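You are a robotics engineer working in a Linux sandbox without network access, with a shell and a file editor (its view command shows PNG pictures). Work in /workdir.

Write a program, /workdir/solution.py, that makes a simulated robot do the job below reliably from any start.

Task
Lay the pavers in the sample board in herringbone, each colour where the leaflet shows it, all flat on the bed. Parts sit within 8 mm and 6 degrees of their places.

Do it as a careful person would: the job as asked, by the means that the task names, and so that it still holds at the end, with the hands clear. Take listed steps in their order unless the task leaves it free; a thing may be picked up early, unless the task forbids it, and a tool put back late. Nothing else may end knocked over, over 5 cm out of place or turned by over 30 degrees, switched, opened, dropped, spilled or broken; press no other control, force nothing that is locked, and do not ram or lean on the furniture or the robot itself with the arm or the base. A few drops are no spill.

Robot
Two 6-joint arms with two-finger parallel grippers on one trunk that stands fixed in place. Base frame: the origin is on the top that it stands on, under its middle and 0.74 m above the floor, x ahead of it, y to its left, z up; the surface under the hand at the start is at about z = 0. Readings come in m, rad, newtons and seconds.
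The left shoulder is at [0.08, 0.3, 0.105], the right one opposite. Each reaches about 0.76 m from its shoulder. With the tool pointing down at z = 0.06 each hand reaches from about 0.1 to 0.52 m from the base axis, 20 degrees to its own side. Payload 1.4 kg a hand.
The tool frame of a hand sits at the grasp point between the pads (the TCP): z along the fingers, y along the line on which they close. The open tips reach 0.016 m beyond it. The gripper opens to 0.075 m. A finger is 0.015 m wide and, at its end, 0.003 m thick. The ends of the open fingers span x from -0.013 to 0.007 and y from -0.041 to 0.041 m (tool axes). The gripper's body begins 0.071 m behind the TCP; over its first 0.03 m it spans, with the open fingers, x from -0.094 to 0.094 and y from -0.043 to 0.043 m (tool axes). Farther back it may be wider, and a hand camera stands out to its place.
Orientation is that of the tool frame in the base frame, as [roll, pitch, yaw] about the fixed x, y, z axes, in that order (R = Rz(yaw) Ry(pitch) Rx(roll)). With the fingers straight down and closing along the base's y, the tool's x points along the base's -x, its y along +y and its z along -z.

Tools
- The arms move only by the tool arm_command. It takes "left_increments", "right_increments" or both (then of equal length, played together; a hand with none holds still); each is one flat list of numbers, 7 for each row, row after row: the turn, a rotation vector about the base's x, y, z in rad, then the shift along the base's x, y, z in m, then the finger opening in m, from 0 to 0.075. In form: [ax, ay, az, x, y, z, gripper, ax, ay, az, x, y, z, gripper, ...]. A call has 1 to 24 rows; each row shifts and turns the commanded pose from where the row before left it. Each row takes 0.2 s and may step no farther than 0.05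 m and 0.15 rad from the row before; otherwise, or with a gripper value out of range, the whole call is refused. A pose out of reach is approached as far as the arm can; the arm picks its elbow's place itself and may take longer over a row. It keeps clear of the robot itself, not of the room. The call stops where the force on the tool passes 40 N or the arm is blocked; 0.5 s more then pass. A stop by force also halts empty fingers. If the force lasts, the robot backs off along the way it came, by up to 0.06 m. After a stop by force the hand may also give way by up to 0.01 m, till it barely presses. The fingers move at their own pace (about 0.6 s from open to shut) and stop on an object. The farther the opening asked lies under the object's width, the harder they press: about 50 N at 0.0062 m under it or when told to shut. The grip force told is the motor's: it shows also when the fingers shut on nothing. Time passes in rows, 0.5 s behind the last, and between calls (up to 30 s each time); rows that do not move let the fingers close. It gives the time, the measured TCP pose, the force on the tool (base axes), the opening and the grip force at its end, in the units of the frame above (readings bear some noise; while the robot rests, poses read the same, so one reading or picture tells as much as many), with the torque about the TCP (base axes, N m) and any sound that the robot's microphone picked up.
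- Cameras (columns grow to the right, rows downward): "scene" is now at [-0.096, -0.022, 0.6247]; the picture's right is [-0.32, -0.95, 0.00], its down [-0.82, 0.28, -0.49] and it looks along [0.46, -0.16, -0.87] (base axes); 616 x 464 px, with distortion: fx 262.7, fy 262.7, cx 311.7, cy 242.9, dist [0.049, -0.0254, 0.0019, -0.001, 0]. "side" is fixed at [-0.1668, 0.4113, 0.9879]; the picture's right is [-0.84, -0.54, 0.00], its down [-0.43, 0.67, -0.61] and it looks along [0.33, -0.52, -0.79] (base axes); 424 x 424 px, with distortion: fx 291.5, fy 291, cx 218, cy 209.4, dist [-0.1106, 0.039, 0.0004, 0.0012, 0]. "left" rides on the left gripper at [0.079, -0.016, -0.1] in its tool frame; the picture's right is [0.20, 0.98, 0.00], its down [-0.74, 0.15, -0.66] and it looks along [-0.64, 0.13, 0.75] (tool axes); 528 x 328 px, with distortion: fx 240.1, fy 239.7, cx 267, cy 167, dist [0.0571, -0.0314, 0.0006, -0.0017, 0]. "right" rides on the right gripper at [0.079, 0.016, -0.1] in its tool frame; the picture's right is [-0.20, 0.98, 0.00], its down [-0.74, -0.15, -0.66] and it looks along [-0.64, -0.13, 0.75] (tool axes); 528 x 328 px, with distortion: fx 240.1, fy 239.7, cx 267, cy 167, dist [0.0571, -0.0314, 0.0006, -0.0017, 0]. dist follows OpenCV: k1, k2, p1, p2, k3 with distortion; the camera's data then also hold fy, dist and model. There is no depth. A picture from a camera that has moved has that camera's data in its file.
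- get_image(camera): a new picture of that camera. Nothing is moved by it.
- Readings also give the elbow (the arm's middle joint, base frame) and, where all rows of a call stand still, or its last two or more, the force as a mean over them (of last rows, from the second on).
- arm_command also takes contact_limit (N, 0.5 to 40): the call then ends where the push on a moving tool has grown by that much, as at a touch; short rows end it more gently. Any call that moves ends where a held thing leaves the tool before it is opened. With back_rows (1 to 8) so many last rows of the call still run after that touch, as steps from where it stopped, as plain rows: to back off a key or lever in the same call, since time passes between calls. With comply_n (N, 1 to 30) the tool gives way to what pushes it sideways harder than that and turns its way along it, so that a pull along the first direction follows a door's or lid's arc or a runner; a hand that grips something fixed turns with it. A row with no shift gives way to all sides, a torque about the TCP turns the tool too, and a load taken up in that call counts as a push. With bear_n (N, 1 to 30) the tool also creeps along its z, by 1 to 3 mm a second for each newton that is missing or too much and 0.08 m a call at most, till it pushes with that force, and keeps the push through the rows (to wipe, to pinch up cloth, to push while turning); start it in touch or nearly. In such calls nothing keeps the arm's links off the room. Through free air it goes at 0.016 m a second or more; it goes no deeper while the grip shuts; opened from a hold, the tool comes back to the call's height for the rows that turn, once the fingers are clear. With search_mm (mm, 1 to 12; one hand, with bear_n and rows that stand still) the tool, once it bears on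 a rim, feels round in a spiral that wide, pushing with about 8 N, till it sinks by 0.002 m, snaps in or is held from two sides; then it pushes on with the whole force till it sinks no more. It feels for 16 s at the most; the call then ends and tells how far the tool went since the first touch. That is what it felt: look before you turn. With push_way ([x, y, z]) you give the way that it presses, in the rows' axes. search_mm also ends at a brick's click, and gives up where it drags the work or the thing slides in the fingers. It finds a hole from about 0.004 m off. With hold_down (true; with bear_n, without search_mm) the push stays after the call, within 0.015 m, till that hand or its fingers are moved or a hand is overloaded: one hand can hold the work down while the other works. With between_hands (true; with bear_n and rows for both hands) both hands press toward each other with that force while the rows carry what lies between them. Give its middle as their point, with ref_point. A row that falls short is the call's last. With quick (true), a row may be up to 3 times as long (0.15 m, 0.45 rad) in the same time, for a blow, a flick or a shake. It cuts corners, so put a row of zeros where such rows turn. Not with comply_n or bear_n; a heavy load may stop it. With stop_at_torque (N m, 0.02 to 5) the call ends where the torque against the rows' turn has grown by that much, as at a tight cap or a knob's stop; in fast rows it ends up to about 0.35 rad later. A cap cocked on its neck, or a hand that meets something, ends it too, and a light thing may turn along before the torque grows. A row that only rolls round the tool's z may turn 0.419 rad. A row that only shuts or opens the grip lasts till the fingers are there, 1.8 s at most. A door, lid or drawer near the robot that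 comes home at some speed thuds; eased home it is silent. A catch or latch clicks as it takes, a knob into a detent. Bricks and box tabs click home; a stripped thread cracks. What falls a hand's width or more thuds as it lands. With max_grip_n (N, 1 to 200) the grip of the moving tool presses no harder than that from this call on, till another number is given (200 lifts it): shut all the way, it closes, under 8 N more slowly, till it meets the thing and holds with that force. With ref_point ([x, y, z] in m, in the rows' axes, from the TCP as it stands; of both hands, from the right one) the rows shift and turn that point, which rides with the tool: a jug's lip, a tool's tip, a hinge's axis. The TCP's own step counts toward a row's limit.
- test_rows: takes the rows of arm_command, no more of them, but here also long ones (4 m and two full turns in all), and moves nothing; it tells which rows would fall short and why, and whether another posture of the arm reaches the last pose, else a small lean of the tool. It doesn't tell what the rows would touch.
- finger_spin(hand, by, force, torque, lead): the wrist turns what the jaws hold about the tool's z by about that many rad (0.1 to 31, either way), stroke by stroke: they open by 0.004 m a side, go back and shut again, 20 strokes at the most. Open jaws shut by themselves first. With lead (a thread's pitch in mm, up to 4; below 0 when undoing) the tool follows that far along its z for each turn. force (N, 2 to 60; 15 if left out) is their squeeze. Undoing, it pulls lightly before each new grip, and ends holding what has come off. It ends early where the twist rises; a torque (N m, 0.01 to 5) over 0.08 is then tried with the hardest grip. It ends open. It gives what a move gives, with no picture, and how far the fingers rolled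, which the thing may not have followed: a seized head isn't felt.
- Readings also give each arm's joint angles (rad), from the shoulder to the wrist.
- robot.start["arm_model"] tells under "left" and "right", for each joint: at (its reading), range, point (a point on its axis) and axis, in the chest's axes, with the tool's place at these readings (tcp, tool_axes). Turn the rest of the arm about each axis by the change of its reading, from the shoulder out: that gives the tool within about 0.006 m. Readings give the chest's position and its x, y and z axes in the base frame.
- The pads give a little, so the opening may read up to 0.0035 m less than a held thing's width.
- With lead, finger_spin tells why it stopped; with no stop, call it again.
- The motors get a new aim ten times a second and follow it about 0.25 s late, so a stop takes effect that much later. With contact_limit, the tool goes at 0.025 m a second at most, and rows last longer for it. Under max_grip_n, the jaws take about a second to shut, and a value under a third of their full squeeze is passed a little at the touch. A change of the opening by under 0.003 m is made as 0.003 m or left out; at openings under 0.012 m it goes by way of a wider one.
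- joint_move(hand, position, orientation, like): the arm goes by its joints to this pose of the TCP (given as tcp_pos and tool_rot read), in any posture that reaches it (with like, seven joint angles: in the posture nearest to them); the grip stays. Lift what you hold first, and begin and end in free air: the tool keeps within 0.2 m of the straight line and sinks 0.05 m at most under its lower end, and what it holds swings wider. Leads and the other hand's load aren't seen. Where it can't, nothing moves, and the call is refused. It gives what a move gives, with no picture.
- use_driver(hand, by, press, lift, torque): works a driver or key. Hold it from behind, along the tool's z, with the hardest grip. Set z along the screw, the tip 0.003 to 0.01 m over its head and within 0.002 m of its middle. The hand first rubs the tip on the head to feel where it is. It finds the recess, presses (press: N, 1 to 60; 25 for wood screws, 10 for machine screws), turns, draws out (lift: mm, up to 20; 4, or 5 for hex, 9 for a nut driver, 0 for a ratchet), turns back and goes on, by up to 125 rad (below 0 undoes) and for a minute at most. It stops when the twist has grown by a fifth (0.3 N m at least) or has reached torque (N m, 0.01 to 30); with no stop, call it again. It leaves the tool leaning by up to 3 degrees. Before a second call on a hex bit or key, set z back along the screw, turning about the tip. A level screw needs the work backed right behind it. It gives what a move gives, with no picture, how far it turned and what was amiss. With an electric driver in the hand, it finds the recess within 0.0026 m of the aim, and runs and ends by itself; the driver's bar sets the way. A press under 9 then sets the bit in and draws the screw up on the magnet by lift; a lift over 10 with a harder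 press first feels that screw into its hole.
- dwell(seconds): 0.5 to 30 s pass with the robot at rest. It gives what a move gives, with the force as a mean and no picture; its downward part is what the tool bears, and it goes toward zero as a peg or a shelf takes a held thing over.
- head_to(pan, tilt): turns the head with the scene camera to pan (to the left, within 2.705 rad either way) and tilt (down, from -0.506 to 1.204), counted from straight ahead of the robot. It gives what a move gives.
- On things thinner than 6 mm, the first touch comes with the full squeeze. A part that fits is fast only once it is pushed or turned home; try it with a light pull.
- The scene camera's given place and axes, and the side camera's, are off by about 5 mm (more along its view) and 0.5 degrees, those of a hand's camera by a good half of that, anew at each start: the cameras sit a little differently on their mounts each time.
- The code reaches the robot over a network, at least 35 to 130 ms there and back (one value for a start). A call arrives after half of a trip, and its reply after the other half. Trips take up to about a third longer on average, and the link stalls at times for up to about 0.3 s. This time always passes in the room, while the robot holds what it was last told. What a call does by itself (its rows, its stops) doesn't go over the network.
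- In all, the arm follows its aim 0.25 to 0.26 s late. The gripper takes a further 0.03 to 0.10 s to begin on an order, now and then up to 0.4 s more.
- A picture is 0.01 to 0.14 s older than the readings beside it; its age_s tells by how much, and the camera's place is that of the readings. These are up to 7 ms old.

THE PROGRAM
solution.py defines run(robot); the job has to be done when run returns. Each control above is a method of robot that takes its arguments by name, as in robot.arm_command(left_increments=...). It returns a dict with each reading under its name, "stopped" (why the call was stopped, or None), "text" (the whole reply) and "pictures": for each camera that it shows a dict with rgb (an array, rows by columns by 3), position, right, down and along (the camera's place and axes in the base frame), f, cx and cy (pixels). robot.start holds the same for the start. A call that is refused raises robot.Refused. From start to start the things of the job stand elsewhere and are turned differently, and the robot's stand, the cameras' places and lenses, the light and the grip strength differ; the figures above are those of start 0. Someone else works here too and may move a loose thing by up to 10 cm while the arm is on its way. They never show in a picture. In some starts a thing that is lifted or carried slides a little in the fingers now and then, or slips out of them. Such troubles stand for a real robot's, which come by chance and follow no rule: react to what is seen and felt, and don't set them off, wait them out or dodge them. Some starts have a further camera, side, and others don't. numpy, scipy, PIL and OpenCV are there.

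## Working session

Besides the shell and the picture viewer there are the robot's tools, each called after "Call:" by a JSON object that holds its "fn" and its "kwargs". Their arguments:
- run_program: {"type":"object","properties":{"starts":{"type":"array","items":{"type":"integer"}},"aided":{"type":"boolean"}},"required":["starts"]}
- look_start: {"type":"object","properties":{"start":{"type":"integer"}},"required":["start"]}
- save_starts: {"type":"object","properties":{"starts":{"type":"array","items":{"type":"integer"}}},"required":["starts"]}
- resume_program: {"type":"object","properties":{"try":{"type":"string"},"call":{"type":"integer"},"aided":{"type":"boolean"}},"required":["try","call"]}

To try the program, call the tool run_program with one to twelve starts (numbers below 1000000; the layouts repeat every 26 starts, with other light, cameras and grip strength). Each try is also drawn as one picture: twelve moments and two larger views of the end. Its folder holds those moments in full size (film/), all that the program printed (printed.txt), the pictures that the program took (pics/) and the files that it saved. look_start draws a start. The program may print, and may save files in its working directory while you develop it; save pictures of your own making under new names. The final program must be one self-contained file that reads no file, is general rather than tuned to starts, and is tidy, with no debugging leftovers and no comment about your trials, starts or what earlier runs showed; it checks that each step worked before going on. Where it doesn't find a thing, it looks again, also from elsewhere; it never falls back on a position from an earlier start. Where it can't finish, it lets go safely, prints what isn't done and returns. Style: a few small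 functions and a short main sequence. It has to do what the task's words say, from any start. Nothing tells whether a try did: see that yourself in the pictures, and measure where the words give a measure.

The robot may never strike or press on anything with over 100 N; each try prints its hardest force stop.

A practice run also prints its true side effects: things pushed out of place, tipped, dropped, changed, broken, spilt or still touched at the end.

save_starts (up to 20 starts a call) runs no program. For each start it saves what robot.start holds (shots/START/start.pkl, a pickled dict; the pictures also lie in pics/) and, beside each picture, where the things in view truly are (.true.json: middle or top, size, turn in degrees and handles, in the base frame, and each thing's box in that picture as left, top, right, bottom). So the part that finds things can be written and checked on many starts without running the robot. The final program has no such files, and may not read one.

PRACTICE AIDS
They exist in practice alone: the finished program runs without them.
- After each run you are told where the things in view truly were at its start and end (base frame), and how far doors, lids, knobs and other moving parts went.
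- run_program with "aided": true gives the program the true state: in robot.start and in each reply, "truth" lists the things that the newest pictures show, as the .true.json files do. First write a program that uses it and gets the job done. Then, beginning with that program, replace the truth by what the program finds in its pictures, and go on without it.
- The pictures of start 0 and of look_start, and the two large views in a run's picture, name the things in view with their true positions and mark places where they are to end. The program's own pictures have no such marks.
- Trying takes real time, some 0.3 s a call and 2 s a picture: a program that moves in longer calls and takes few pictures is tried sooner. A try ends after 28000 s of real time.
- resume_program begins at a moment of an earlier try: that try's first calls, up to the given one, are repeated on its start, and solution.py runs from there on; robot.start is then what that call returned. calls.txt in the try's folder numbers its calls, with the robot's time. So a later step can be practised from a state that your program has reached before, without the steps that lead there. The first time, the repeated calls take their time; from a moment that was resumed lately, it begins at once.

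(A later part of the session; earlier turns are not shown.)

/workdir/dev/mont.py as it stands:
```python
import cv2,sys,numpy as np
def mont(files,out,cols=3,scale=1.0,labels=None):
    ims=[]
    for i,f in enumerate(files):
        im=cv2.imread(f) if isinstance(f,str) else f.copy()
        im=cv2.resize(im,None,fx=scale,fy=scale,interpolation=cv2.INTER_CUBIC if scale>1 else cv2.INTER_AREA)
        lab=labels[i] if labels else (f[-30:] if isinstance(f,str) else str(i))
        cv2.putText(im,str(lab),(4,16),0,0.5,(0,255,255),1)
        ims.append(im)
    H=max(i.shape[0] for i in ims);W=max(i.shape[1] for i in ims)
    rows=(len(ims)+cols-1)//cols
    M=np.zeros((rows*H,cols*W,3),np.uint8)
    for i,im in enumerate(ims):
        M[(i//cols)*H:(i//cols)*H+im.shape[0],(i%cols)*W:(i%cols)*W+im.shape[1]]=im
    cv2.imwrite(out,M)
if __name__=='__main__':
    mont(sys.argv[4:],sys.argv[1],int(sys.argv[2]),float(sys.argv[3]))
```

View /tmp/a.png

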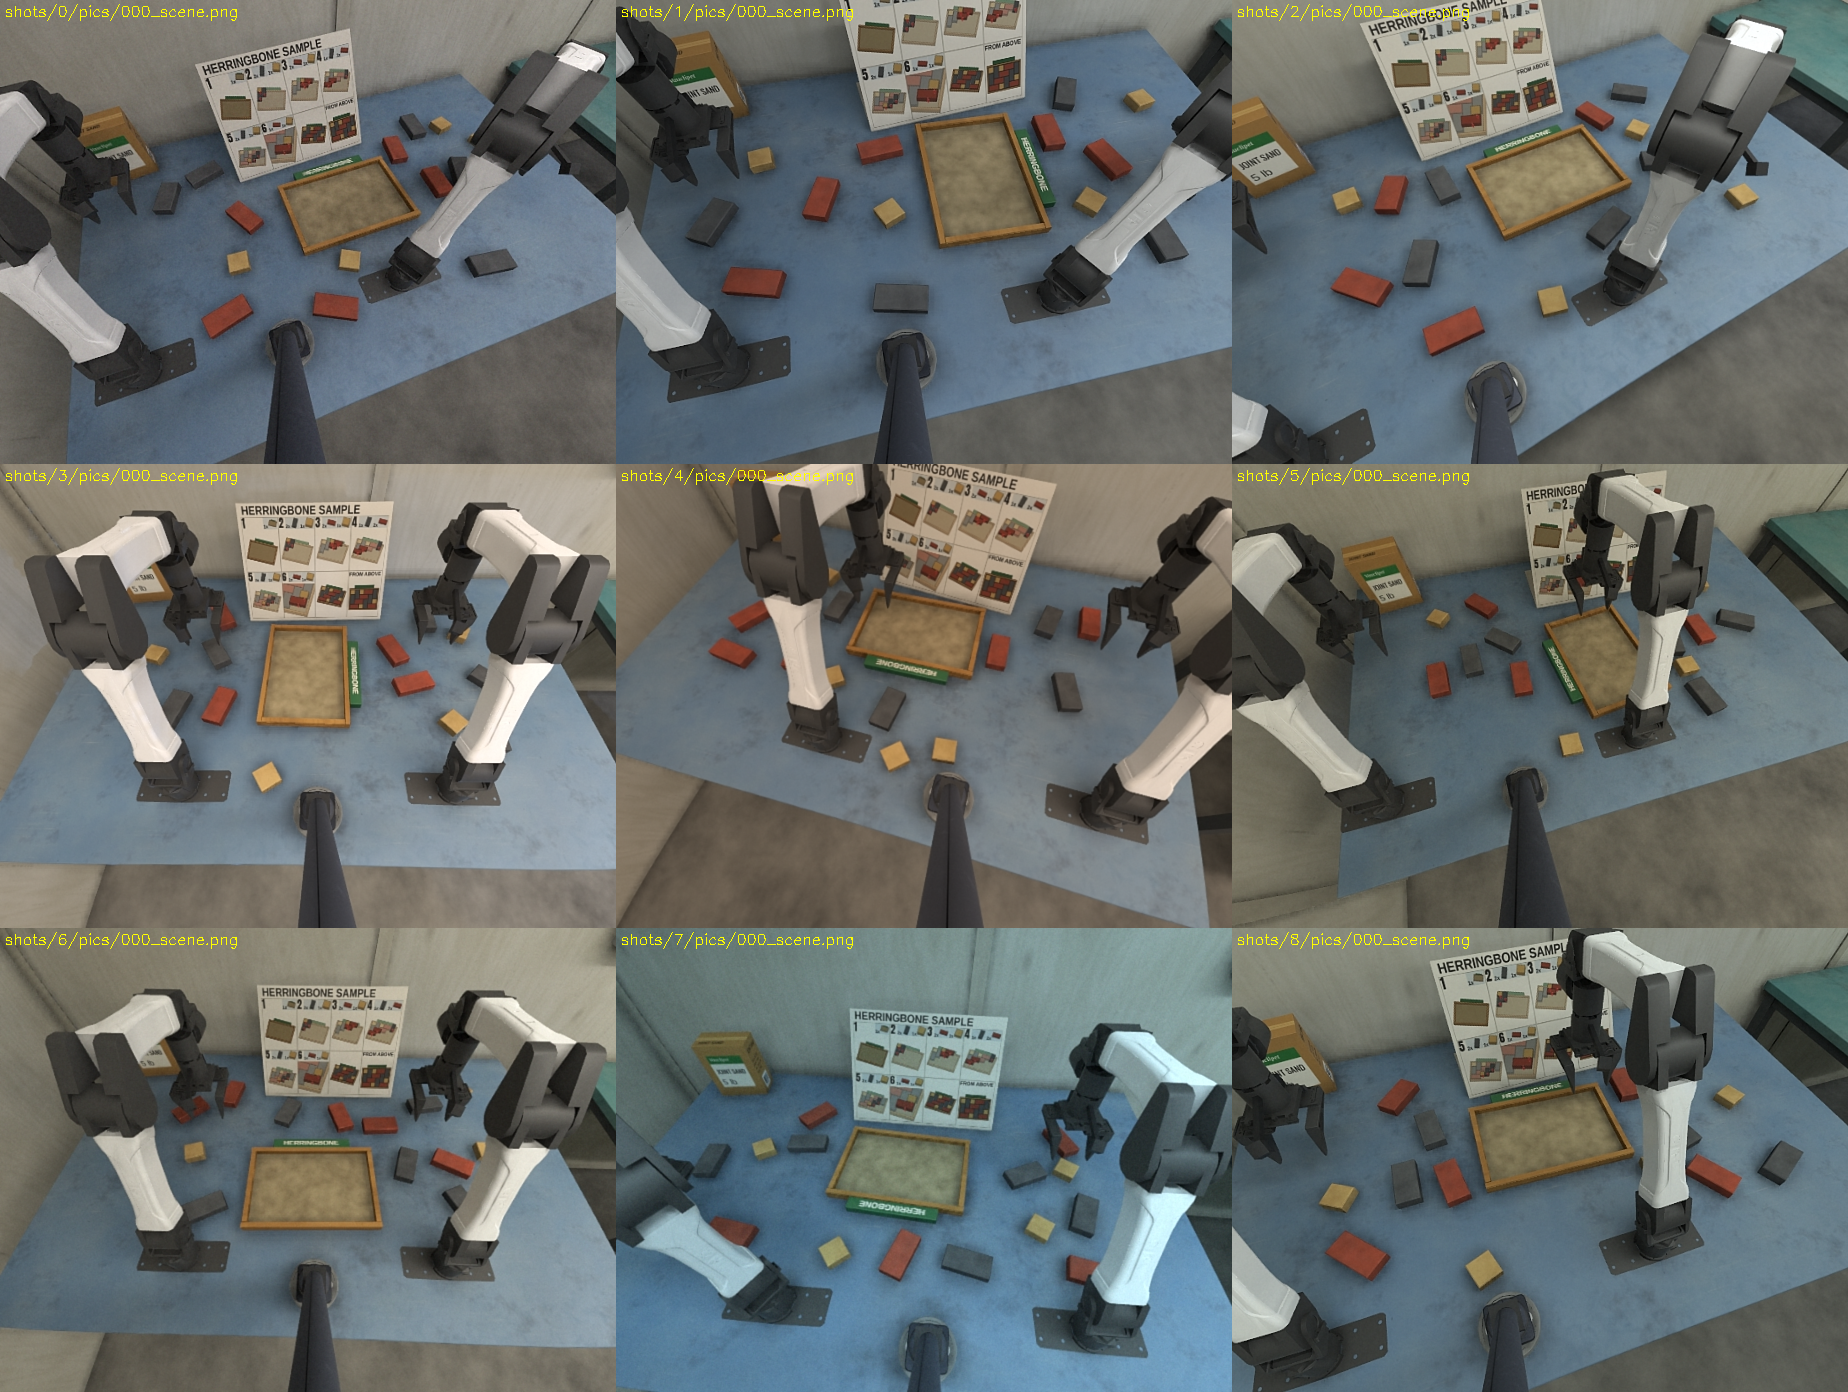

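View /tmp/d.png

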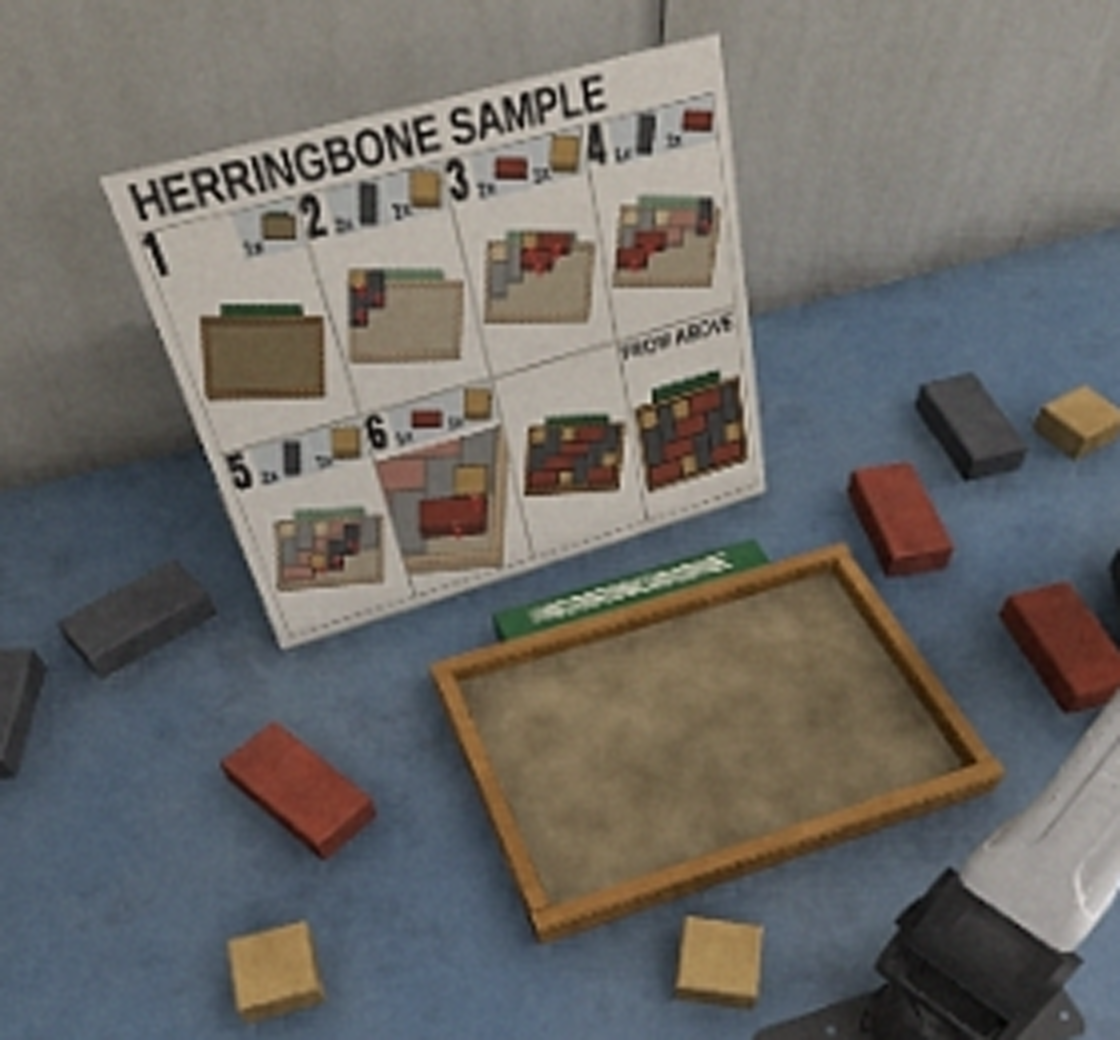

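View /tmp/b.png

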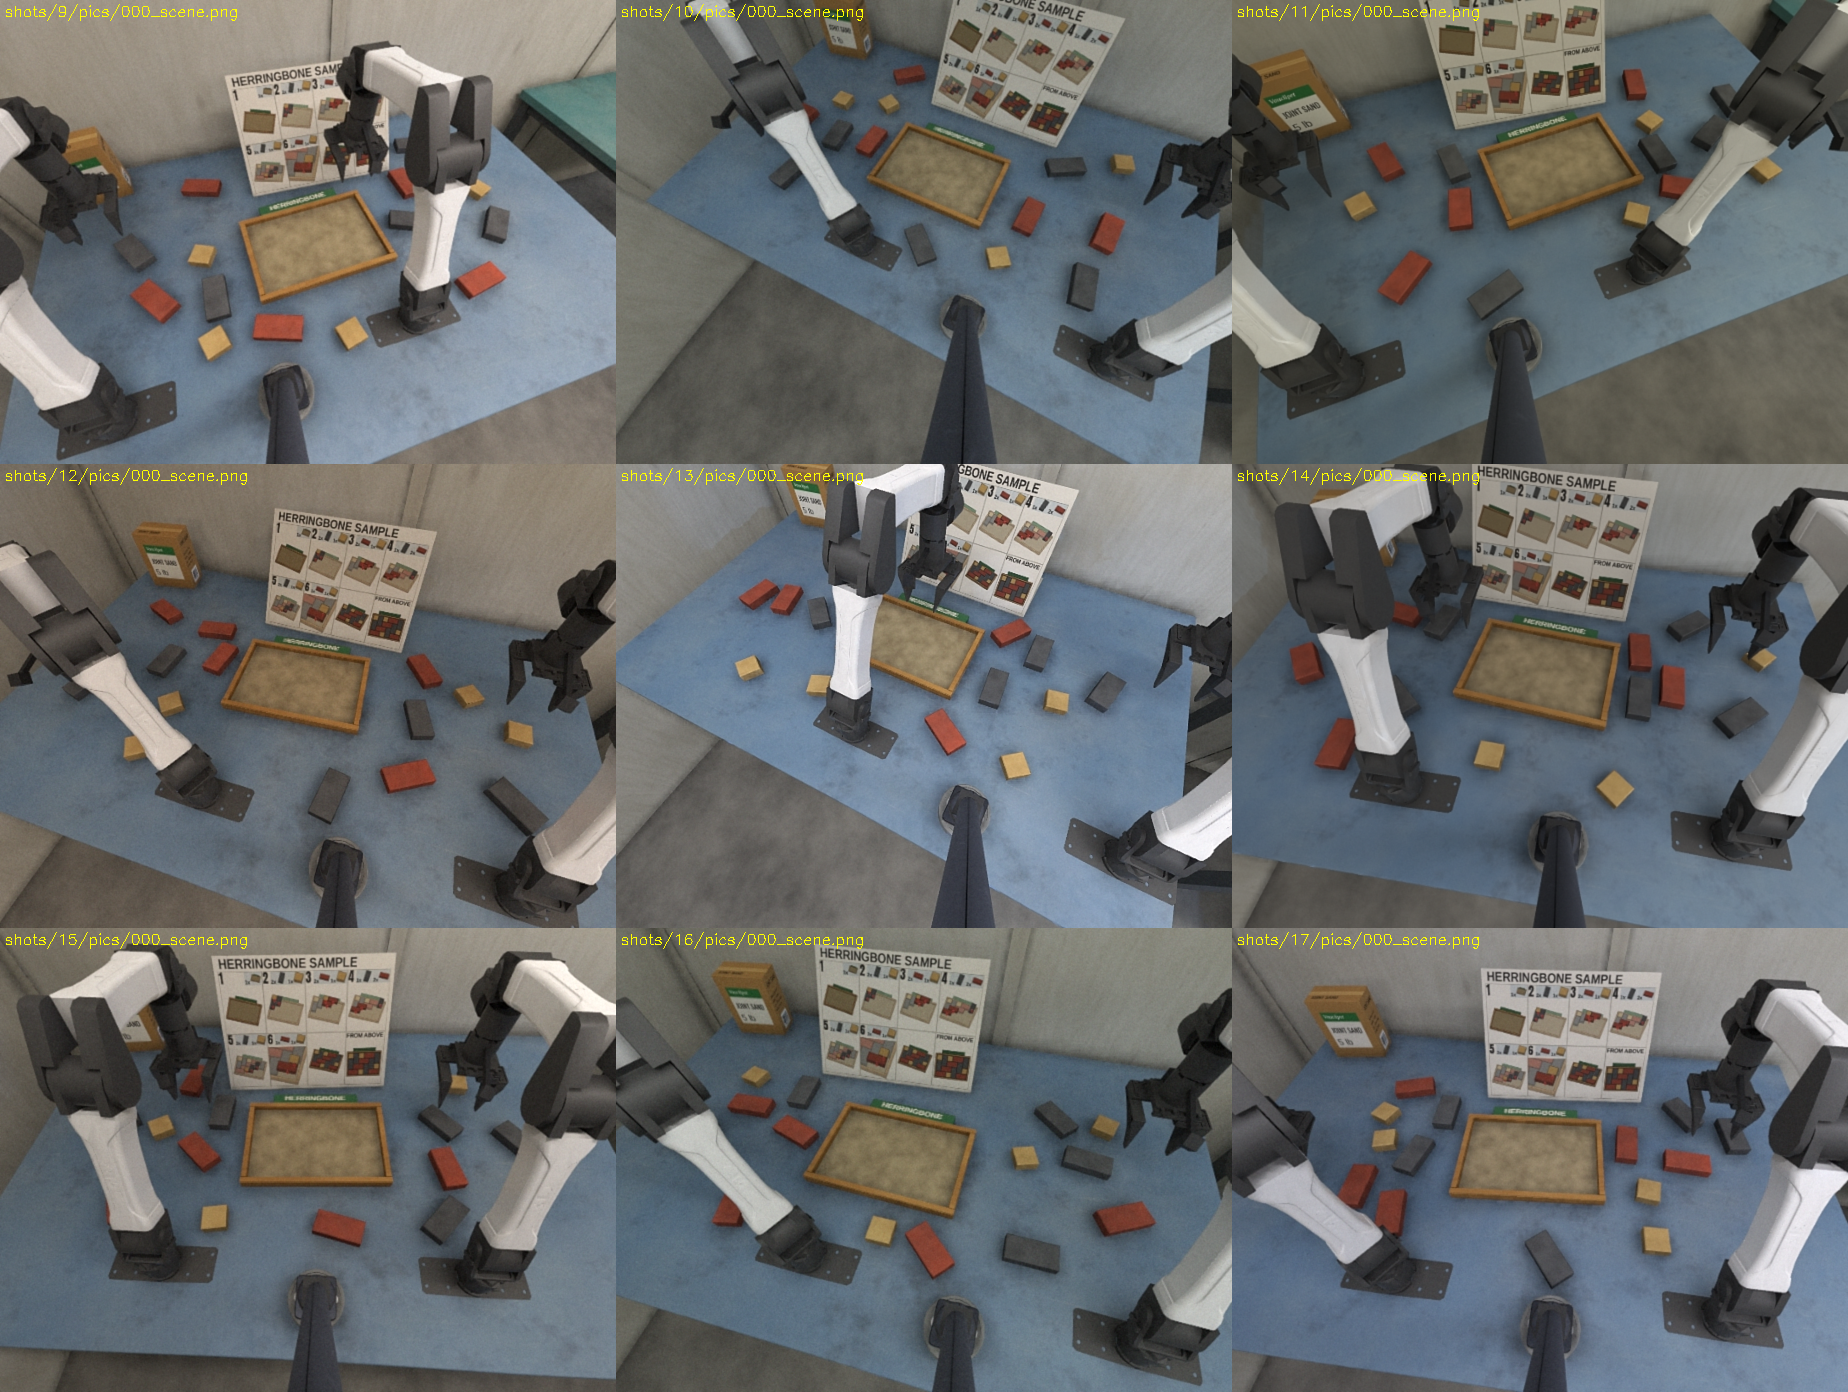

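View /tmp/c.png

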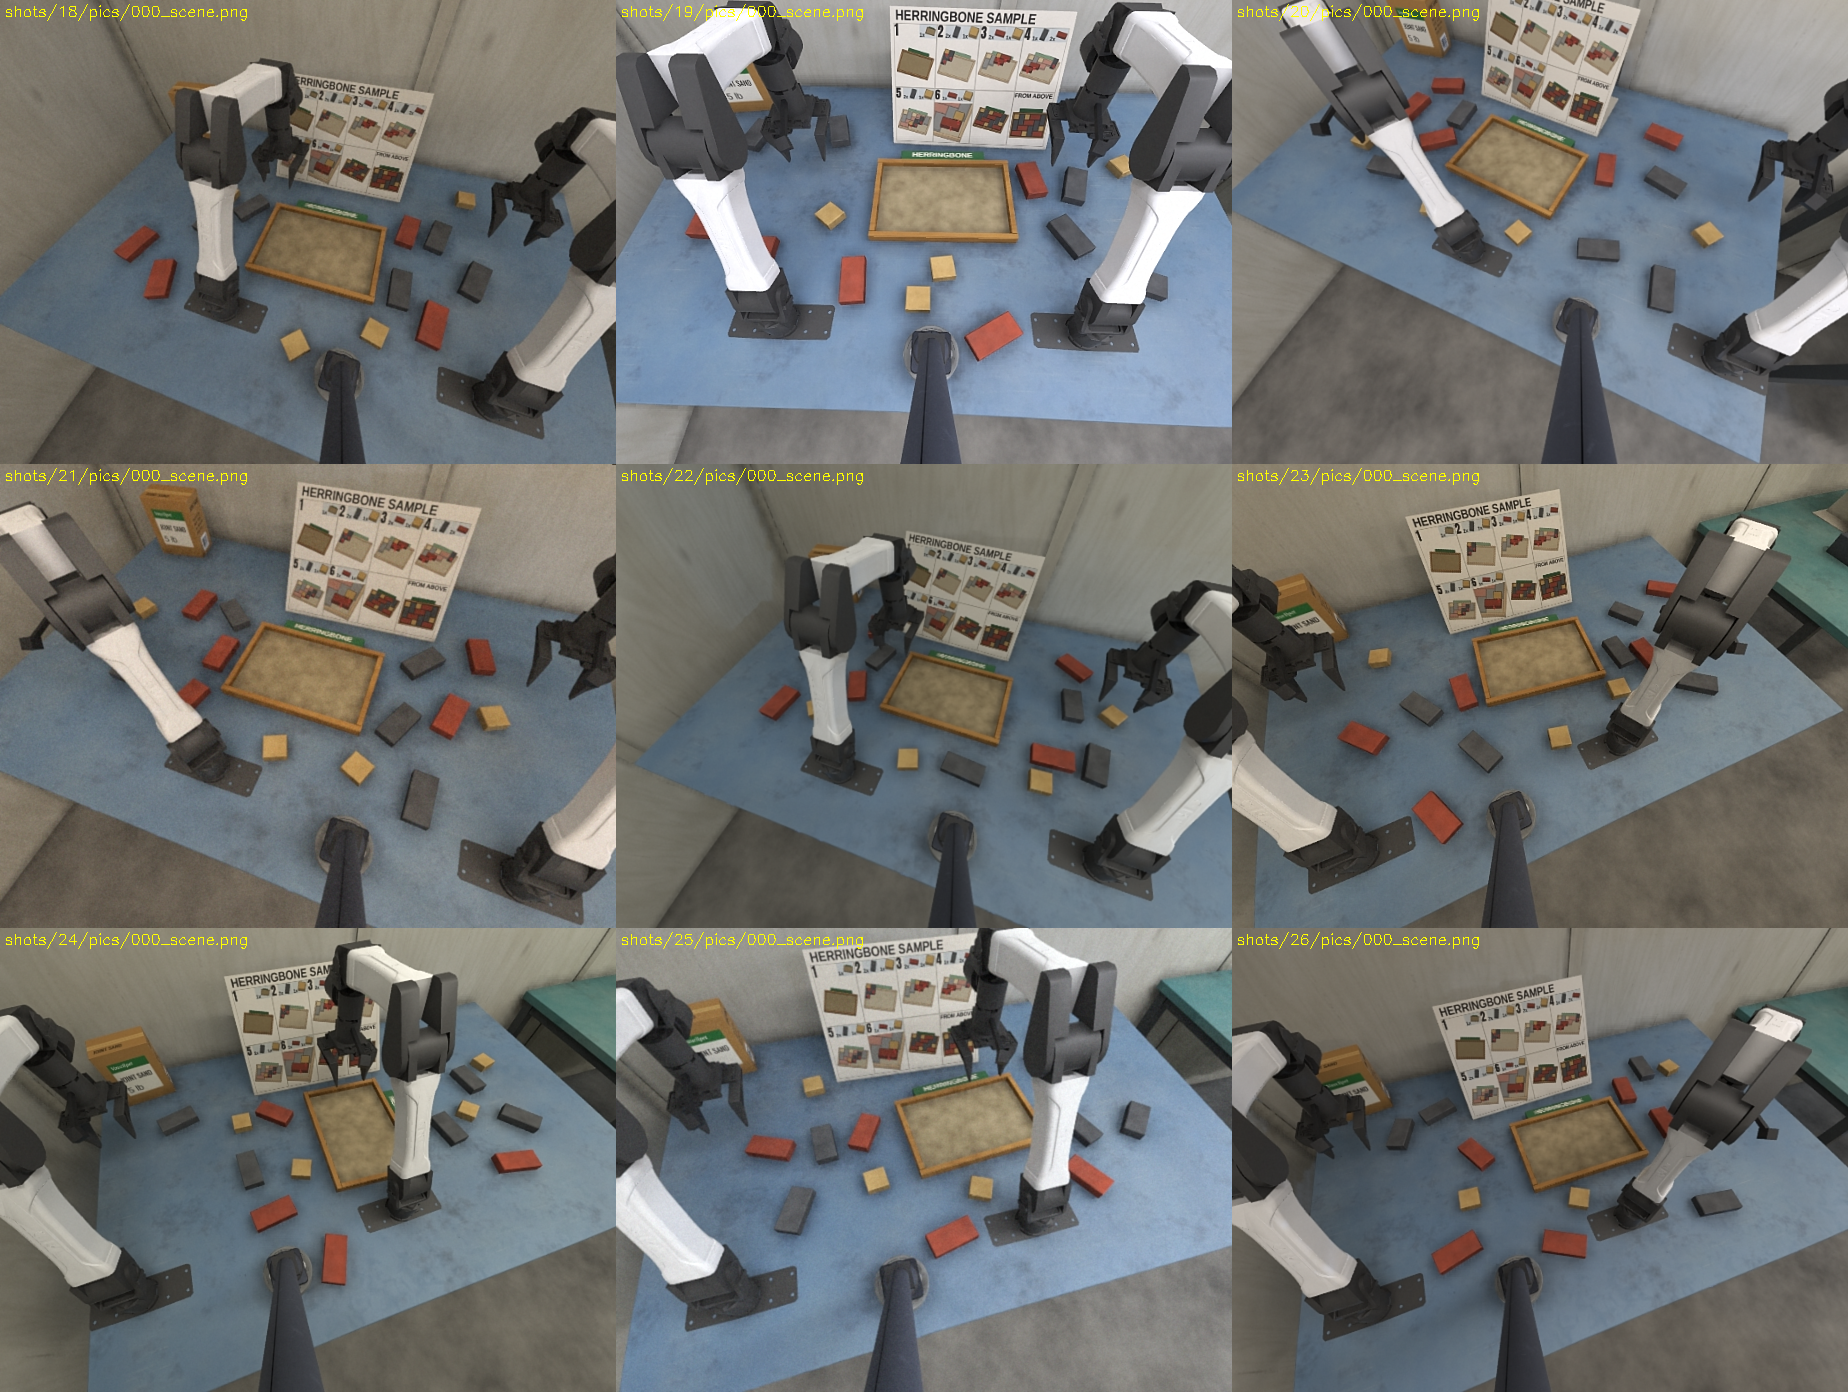

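```bash
cd /workdir; cat > dev/truth.py <<'E'
import json,glob,numpy as np,pickle
def truth(s):
    out=[]
    for f in sorted(glob.glob(f'/workdir/shots/{s}/pics/*.true.json')):
        for t in json.load(open(f))['things']:
            if not any(t['name']==o['name'] and np.allclose(t['centre'],o['centre'],atol=2e-3) for o in out): out.append(t)
    return out
def start(s): return pickle.load(open(f'/workdir/shots/{s}/start.pkl','rb'))
if __name__=='__main__':
  for s in range(40):
    T=truth(s); d=start(s)
    from collections import Counter
    b=[t for t in T if t['name']=='sample board'][0]
    x=[t for t in T if t['name'].startswith('box')]
    p=d['pictures']['scene']
    print(s,dict(Counter(t['name'][:4] for t in T)),b['centre'],b['size'],b['yaw'],[ (t['centre'][:2]) for t in x],{tuple(t['size']) for t in T if 'paver' in t['name']},list(d['pictures'])[3:],p['position'],p['f'],p['rgb'].shape[:2],d['pictures']['left']['f'],d['pictures']['left']['rgb'].shape[:2])
E
python3 dev/truth.py
```

```text
0 {'samp': 1, 'clay': 10, 'half': 4, 'box ': 1} [0.332, -0.264, 0.013] [0.338, 0.267, 0.026] -89.0 [[0.668, 0.31]] {(0.05, 0.05, 0.025), (0.102, 0.05, 0.025)} ['side'] [-0.096  -0.022   0.6247] 262.7 (464, 616) 240.1 (328, 528)
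1 {'samp': 1, 'clay': 10, 'half': 4, 'box ': 1} [0.368, -0.247, 0.013] [0.338, 0.267, 0.026] 177.0 [[0.718, 0.36]] {(0.05, 0.05, 0.025), (0.102, 0.05, 0.025)} ['side'] [-0.0956 -0.0137  0.623 ] 333.7 (464, 616) 240.1 (328, 528)
2 {'samp': 1, 'clay': 10, 'half': 4, 'box ': 1} [0.408, -0.313, 0.013] [0.338, 0.267, 0.026] -91.0 [[0.718, 0.26]] {(0.05, 0.05, 0.025), (0.102, 0.05, 0.025)} ['side'] [-0.0988 -0.0333  0.6267] 327.6 (464, 616) 240.1 (328, 528)
3 {'samp': 1, 'clay': 10, 'half': 4, 'leaf': 1} [0.377, 0.016, 0.013] [0.338, 0.267, 0.026] 179.0 [] {(0.05, 0.05, 0.025), (0.102, 0.05, 0.025)} ['side'] [-0.0923  0.0012  0.6248] 268.2 (464, 616) 240.1 (328, 528)
4 {'samp': 1, 'clay': 10, 'half': 4, 'leaf': 1} [0.402, 0.18, 0.013] [0.338, 0.267, 0.026] 91.0 [] {(0.05, 0.05, 0.025), (0.102, 0.05, 0.025)} ['side'] [-0.0984  0.0168  0.6212] 274.4 (464, 616) 240.1 (328, 528)
5 {'samp': 1, 'clay': 10, 'half': 4, 'leaf': 1} [0.31, -0.292, 0.013] [0.338, 0.267, 0.026] 7.0 [] {(0.05, 0.05, 0.025), (0.102, 0.05, 0.025)} ['side'] [-0.0979 -0.0171  0.6217] 258.8 (464, 616) 240.1 (328, 528)
6 {'samp': 1, 'clay': 10, 'half': 3, 'leaf': 1, 'box ': 1} [0.26, 0.013, 0.013] [0.338, 0.267, 0.026] -88.0 [[0.718, 0.56]] {(0.05, 0.05, 0.025), (0.102, 0.05, 0.025)} ['side'] [-0.0898  0.0027  0.6274] 262.1 (464, 616) 240.1 (328, 528)
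7 {'samp': 1, 'clay': 10, 'half': 4} [0.398, 0.099, 0.013] [0.338, 0.267, 0.026] 86.0 [] {(0.05, 0.05, 0.025), (0.102, 0.05, 0.025)} ['side'] [-0.0831  0.0061  0.6355] 298.8 (464, 616) 240.1 (328, 528)
8 {'samp': 1, 'clay': 10, 'half': 4, 'leaf': 1} [0.395, -0.192, 0.013] [0.338, 0.267, 0.026] -92.0 [] {(0.05, 0.05, 0.025), (0.102, 0.05, 0.025)} ['side'] [-0.0924 -0.0221  0.6282] 327.2 (464, 616) 240.1 (328, 528)
9 {'samp': 1, 'clay': 10, 'half': 4, 'leaf': 1} [0.33, -0.156, 0.013] [0.338, 0.267, 0.026] -88.0 [] {(0.05, 0.05, 0.025), (0.102, 0.05, 0.025)} ['side'] [-0.0908 -0.0226  0.6302] 294.1 (464, 616) 240.1 (328, 528)
10 {'samp': 1, 'clay': 10, 'half': 4} [0.363, 0.219, 0.013] [0.338, 0.267, 0.026] -90.0 [] {(0.05, 0.05, 0.025), (0.102, 0.05, 0.025)} ['side'] [-0.1052  0.0267  0.6188] 259.7 (464, 616) 240.1 (328, 528)
11 {'samp': 1, 'clay': 10, 'half': 4, 'box ': 1} [0.386, -0.228, 0.013] [0.338, 0.267, 0.026] -88.0 [[0.718, 0.31]] {(0.05, 0.05, 0.025), (0.102, 0.05, 0.025)} ['side'] [-0.0996 -0.0225  0.6217] 313.8 (464, 616) 240.1 (328, 528)
12 {'samp': 1, 'clay': 10, 'half': 4} [0.409, 0.204, 0.013] [0.338, 0.267, 0.026] -86.0 [] {(0.05, 0.05, 0.025), (0.102, 0.05, 0.025)} ['side'] [-0.0888  0.0223  0.6324] 305.6 (464, 616) 240.1 (328, 528)
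13 {'samp': 1, 'clay': 10, 'half': 4, 'leaf': 1} [0.364, 0.3, 0.013] [0.338, 0.267, 0.026] -90.0 [] {(0.05, 0.05, 0.025), (0.102, 0.05, 0.025)} ['side'] [-0.101   0.0292  0.623 ] 281.3 (464, 616) 240.1 (328, 528)
14 {'samp': 1, 'clay': 10, 'half': 4, 'leaf': 1} [0.388, 0.086, 0.013] [0.338, 0.267, 0.026] -96.0 [] {(0.05, 0.05, 0.025), (0.102, 0.05, 0.025)} ['side'] [-0.0917  0.0108  0.6262] 325.3 (464, 616) 240.1 (328, 528)
15 {'samp': 1, 'clay': 10, 'half': 4, 'leaf': 1} [0.375, 0.015, 0.013] [0.338, 0.267, 0.026] -87.0 [] {(0.05, 0.05, 0.025), (0.102, 0.05, 0.025)} ['side'] [-0.0901  0.0031  0.627 ] 313.3 (464, 616) 240.1 (328, 528)
16 {'samp': 1, 'clay': 10, 'half': 4} [0.342, 0.209, 0.013] [0.338, 0.267, 0.026] -92.0 [] {(0.05, 0.05, 0.025), (0.102, 0.05, 0.025)} ['side'] [-0.0903  0.0179  0.6293] 325.3 (464, 616) 240.1 (328, 528)
17 {'samp': 1, 'clay': 10, 'half': 4, 'leaf': 1} [0.381, 0.088, 0.013] [0.338, 0.267, 0.026] -86.0 [] {(0.05, 0.05, 0.025), (0.102, 0.05, 0.025)} ['side'] [-0.0874  0.0092  0.6305] 321.5 (464, 616) 240.1 (328, 528)
18 {'samp': 1, 'clay': 10, 'half': 4, 'leaf': 1} [0.307, 0.134, 0.013] [0.338, 0.267, 0.026] -88.0 [] {(0.05, 0.05, 0.025), (0.102, 0.05, 0.025)} ['side'] [-0.0906  0.0236  0.6307] 260.6 (464, 616) 240.1 (328, 528)
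19 {'samp': 1, 'clay': 10, 'half': 4, 'leaf': 1} [0.386, -0.017, 0.013] [0.338, 0.267, 0.026] -89.0 [] {(0.05, 0.05, 0.025), (0.102, 0.05, 0.025)} ['side'] [-0.0932  0.0023  0.6239] 306.4 (464, 616) 240.1 (328, 528)
20 {'samp': 1, 'clay': 10, 'half': 4} [0.369, 0.311, 0.013] [0.338, 0.267, 0.026] -95.0 [] {(0.05, 0.05, 0.025), (0.102, 0.05, 0.025)} ['side'] [-0.104   0.0246  0.6189] 265.4 (464, 616) 240.1 (328, 528)
21 {'samp': 1, 'clay': 10, 'half': 4} [0.364, 0.2, 0.013] [0.338, 0.267, 0.026] -90.0 [] {(0.05, 0.05, 0.025), (0.102, 0.05, 0.025)} ['side'] [-0.094   0.0242  0.6274] 315.9 (464, 616) 240.1 (328, 528)
22 {'samp': 1, 'clay': 10, 'half': 4, 'leaf': 1} [0.383, 0.113, 0.013] [0.338, 0.267, 0.026] -91.0 [] {(0.05, 0.05, 0.025), (0.102, 0.05, 0.025)} ['side'] [-0.0911  0.0238  0.6303] 259.1 (464, 616) 240.1 (328, 528)
23 {'samp': 1, 'clay': 10, 'half': 4, 'box ': 1} [0.397, -0.214, 0.013] [0.338, 0.267, 0.026] -96.0 [[0.718, 0.36]] {(0.05, 0.05, 0.025), (0.102, 0.05, 0.025)} ['side'] [-0.0981 -0.0272  0.6248] 264.5 (464, 616) 240.1 (328, 528)
24 {'samp': 1, 'clay': 10, 'half': 4, 'leaf': 1} [0.307, -0.311, 0.013] [0.338, 0.267, 0.026] 177.0 [] {(0.05, 0.05, 0.025), (0.102, 0.05, 0.025)} ['side'] [-0.0963 -0.0218  0.6244] 266.6 (464, 616) 240.1 (328, 528)
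25 {'samp': 1, 'clay': 10, 'half': 4, 'leaf': 1} [0.364, -0.251, 0.013] [0.338, 0.267, 0.026] -86.0 [] {(0.05, 0.05, 0.025), (0.102, 0.05, 0.025)} ['side'] [-0.0943 -0.0164  0.6247] 294.5 (464, 616) 240.1 (328, 528)
26 {'samp': 1, 'clay': 10, 'half': 4, 'box ': 1} [0.332, -0.264, 0.013] [0.338, 0.267, 0.026] -89.0 [[0.668, 0.31]] {(0.05, 0.05, 0.025), (0.102, 0.05, 0.025)} ['side'] [-0.0947 -0.0227  0.6262] 262.0 (464, 616) 240.1 (328, 528)
27 {'samp': 1, 'clay': 10, 'half': 4, 'box ': 1} [0.368, -0.247, 0.013] [0.338, 0.267, 0.026] 177.0 [[0.718, 0.36]] {(0.05, 0.05, 0.025), (0.102, 0.05, 0.025)} ['side'] [-0.0904 -0.0164  0.6287] 312.6 (464, 616) 240.1 (328, 528)
28 {'samp': 1, 'clay': 10, 'half': 4, 'box ': 1} [0.408, -0.313, 0.013] [0.338, 0.267, 0.026] -91.0 [[0.718, 0.26]] {(0.05, 0.05, 0.025), (0.102, 0.05, 0.025)} ['side'] [-0.0906 -0.0291  0.633 ] 257.2 (464, 616) 240.1 (328, 528)
29 {'samp': 1, 'clay': 10, 'half': 4, 'leaf': 1} [0.377, 0.016, 0.013] [0.338, 0.267, 0.026] 179.0 [] {(0.05, 0.05, 0.025), (0.102, 0.05, 0.025)} ['side'] [-0.092   0.0037  0.6252] 324.8 (464, 616) 240.1 (328, 528)
30 {'samp': 1, 'clay': 10, 'half': 4, 'leaf': 1} [0.402, 0.18, 0.013] [0.338, 0.267, 0.026] 91.0 [] {(0.05, 0.05, 0.025), (0.102, 0.05, 0.025)} ['side'] [-0.0884  0.0197  0.6319] 284.0 (464, 616) 240.1 (328, 528)
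31 {'samp': 1, 'clay': 10, 'half': 4, 'leaf': 1} [0.31, -0.292, 0.013] [0.338, 0.267, 0.026] 7.0 [] {(0.05, 0.05, 0.025), (0.102, 0.05, 0.025)} ['side'] [-0.1013 -0.0226  0.6204] 282.9 (464, 616) 240.1 (328, 528)
32 {'samp': 1, 'clay': 10, 'half': 4, 'leaf': 1} [0.26, 0.013, 0.013] [0.338, 0.267, 0.026] -88.0 [] {(0.05, 0.05, 0.025), (0.102, 0.05, 0.025)} ['side'] [-0.0878 -0.0018  0.6295] 323.8 (464, 616) 240.1 (328, 528)
33 {'samp': 1, 'clay': 10, 'half': 4} [0.398, 0.099, 0.013] [0.338, 0.267, 0.026] 86.0 [] {(0.05, 0.05, 0.025), (0.102, 0.05, 0.025)} ['side'] [-0.0927  0.0094  0.625 ] 306.6 (464, 616) 240.1 (328, 528)
34 {'samp': 1, 'clay': 10, 'half': 4, 'leaf': 1} [0.395, -0.192, 0.013] [0.338, 0.267, 0.026] -92.0 [] {(0.05, 0.05, 0.025), (0.102, 0.05, 0.025)} ['side'] [-0.0989 -0.0214  0.622 ] 306.2 (464, 616) 240.1 (328, 528)
35 {'samp': 1, 'clay': 10, 'half': 4, 'leaf': 1} [0.33, -0.156, 0.013] [0.338, 0.267, 0.026] -88.0 [] {(0.05, 0.05, 0.025), (0.102, 0.05, 0.025)} ['side'] [-0.0933 -0.0195  0.6266] 257.7 (464, 616) 240.1 (328, 528)
36 {'samp': 1, 'clay': 10, 'half': 4} [0.363, 0.219, 0.013] [0.338, 0.267, 0.026] -90.0 [] {(0.05, 0.05, 0.025), (0.102, 0.05, 0.025)} ['side'] [-0.1     0.0284  0.6236] 260.4 (464, 616) 240.1 (328, 528)
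37 {'samp': 1, 'clay': 10, 'half': 4, 'box ': 1} [0.386, -0.228, 0.013] [0.338, 0.267, 0.026] -88.0 [[0.718, 0.31]] {(0.05, 0.05, 0.025), (0.102, 0.05, 0.025)} ['side'] [-0.1    -0.0251  0.6222] 333.0 (464, 616) 240.1 (328, 528)
38 {'samp': 1, 'clay': 10, 'half': 4} [0.409, 0.204, 0.013] [0.338, 0.267, 0.026] -86.0 [] {(0.05, 0.05, 0.025), (0.102, 0.05, 0.025)} ['side'] [-0.0929  0.0206  0.6273] 329.1 (464, 616) 240.1 (328, 528)
39 {'samp': 1, 'clay': 10, 'half': 4, 'leaf': 1} [0.364, 0.3, 0.013] [0.338, 0.267, 0.026] -90.0 [] {(0.05, 0.05, 0.025), (0.102, 0.05, 0.025)} ['side'] [-0.0942  0.0315  0.6304] 333.2 (464, 616) 240.1 (328, 528)
```

Call:
{"fn": "look_start", "kwargs": {"start": 19}}

```text
clock: 0.0
left_tcp_pos: [0.3976, 0.294, 0.1167]
left_tool_rot: [-3.129, -0.012, -3.14]
left_contact_force: [-0.7, -0.2, -0.7]
left_torque: [-0.04, 0.02, 0.03]
left_opening: 0.075
left_finger_force: 0.1
left_joint angles: [0.01, 0.44, 0.0, 1.321, 1.391, 1.559, 0.012]
left_elbow: [0.193, 0.299, 0.344]
right_tcp_pos: [0.3985, -0.2944, 0.1233]
right_tool_rot: [3.131, -0.016, 3.136]
right_contact_force: [0.3, 0.1, 0.8]
right_torque: [0.03, -0.01, -0.04]
right_opening: 0.075
right_finger_force: 0.0
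right_joint angles: [0.009, 0.449, 0.0, 1.281, 1.426, 1.56, 0.014]
right_elbow: [0.1952, -0.299, 0.343]
chest position: [-0.0, -0.0, 0.105]
chest axes: [[1.0, 0.0, 0.0], [0.0, 1.0, 0.0], [0.0, 0.0, 1.0]]
head pan, tilt: [0.035, 1.07]
pictures: runs/003_start19/pics/000_scene.png, runs/003_start19/pics/000_right.png, runs/003_start19/pics/000_left.png, runs/003_start19/pics/000_side.png
```

```bash
cd /workdir; python3 -c "
import cv2
im=cv2.imread('shots/19/pics/000_scene.png')[0:160,260:470]
cv2.imwrite('/tmp/d.png',cv2.resize(im,None,fx=6,fy=6,interpolation=cv2.INTER_CUBIC))"
python3 - <<'E'
import sys; sys.path.insert(0,'dev')
from truth import *
for s in range(26):
    T=truth(s)
    print(s,[t for t in T if t['name'].startswith('leaf')][:1])
E
```

```text
0 []
1 []
2 []
3 [{'name': 'leaflet', 'centre': [0.689, 0.01, 0.133], 'size': [0.42, 0.193, 0.265], 'yaw': -88.0, 'tilt': 0, 'foot_top_z': [0.0, 0.265], 'box': [-10, 168, 186, 339]}]
4 [{'name': 'leaflet', 'centre': [0.672, 0.142, 0.133], 'size': [0.42, 0.193, 0.265], 'yaw': -95.0, 'tilt': 0, 'foot_top_z': [0.0, 0.265], 'box': [-10, 158, 284, 338]}]
5 [{'name': 'leaflet', 'centre': [0.652, -0.385, 0.133], 'size': [0.42, 0.193, 0.265], 'yaw': -91.0, 'tilt': 0, 'foot_top_z': [0.0, 0.265]}]
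6 [{'name': 'leaflet', 'centre': [0.687, -0.032, 0.133], 'size': [0.42, 0.193, 0.265], 'yaw': -89.0, 'tilt': 0, 'foot_top_z': [0.0, 0.265], 'box': [-10, 172, 107, 339]}]
7 []
8 [{'name': 'leaflet', 'centre': [0.659, -0.242, 0.133], 'size': [0.42, 0.193, 0.265], 'yaw': -88.0, 'tilt': 0, 'foot_top_z': [0.0, 0.265], 'box': [-10, 217, 31, 263]}]
9 [{'name': 'leaflet', 'centre': [0.608, -0.252, 0.133], 'size': [0.42, 0.193, 0.265], 'yaw': -93.0, 'tilt': 0, 'foot_top_z': [0.0, 0.265], 'box': [-10, 209, 0, 224]}]
10 []
11 []
12 []
13 [{'name': 'leaflet', 'centre': [0.682, 0.259, 0.133], 'size': [0.42, 0.193, 0.265], 'yaw': -92.0, 'tilt': 0, 'foot_top_z': [0.0, 0.265], 'box': [-10, 203, 316, 338]}]
14 [{'name': 'leaflet', 'centre': [0.679, 0.099, 0.133], 'size': [0.42, 0.193, 0.265], 'yaw': -93.0, 'tilt': 0, 'foot_top_z': [0.0, 0.265], 'box': [-10, 173, 258, 338]}]
15 [{'name': 'leaflet', 'centre': [0.646, 0.053, 0.133], 'size': [0.42, 0.193, 0.265], 'yaw': -85.0, 'tilt': 0, 'foot_top_z': [0.0, 0.265], 'box': [-10, 175, 225, 338]}]
16 []
17 [{'name': 'leaflet', 'centre': [0.671, 0.036, 0.133], 'size': [0.42, 0.193, 0.265], 'yaw': -85.0, 'tilt': 0, 'foot_top_z': [0.0, 0.265], 'box': [-10, 222, 72, 339]}]
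18 [{'name': 'leaflet', 'centre': [0.634, 0.159, 0.133], 'size': [0.42, 0.193, 0.265], 'yaw': -88.0, 'tilt': 0, 'foot_top_z': [0.0, 0.265], 'box': [-10, 157, 303, 338]}]
19 [{'name': 'leaflet', 'centre': [0.655, -0.09, 0.133], 'size': [0.42, 0.193, 0.265], 'yaw': -91.0, 'tilt': 0, 'foot_top_z': [0.0, 0.265], 'box': [-10, 149, 104, 339]}]
20 []
21 []
22 [{'name': 'leaflet', 'centre': [0.676, 0.172, 0.133], 'size': [0.42, 0.193, 0.265], 'yaw': -93.0, 'tilt': 0, 'foot_top_z': [0.0, 0.265], 'box': [-10, 159, 307, 338]}]
23 []
24 [{'name': 'leaflet', 'centre': [0.625, -0.26, 0.133], 'size': [0.42, 0.193, 0.265], 'yaw': -93.0, 'tilt': 0, 'foot_top_z': [0.0, 0.265], 'box': [-10, 181, 26, 238]}]
25 [{'name': 'leaflet', 'centre': [0.669, -0.149, 0.133], 'size': [0.42, 0.193, 0.265], 'yaw': -93.0, 'tilt': 0, 'foot_top_z': [0.0, 0.265], 'box': [-10, 171, 74, 339]}]
```

View /tmp/d.png

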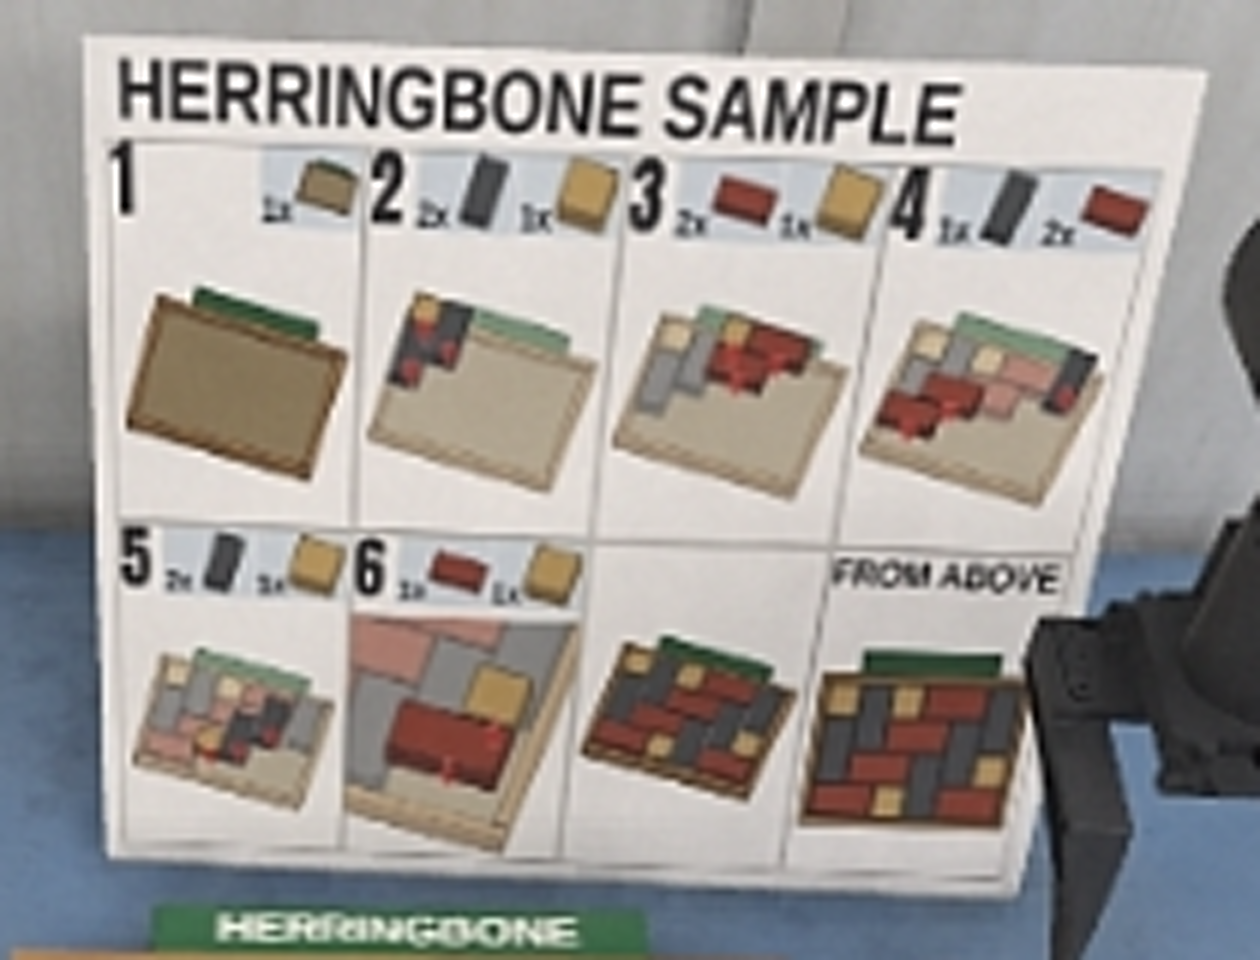

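```bash
cd /workdir; ls -R runs; python3 dev/mont.py /tmp/a.png 2 1.5 runs/003_start19/pics/000_{scene,side,left,right}.png
```

```text
runs:
003_start19

runs/003_start19:
pics

runs/003_start19/pics:
000_left.json
000_left.png
000_right.json
000_right.png
000_scene.json
000_scene.png
000_side.json
000_side.png
```

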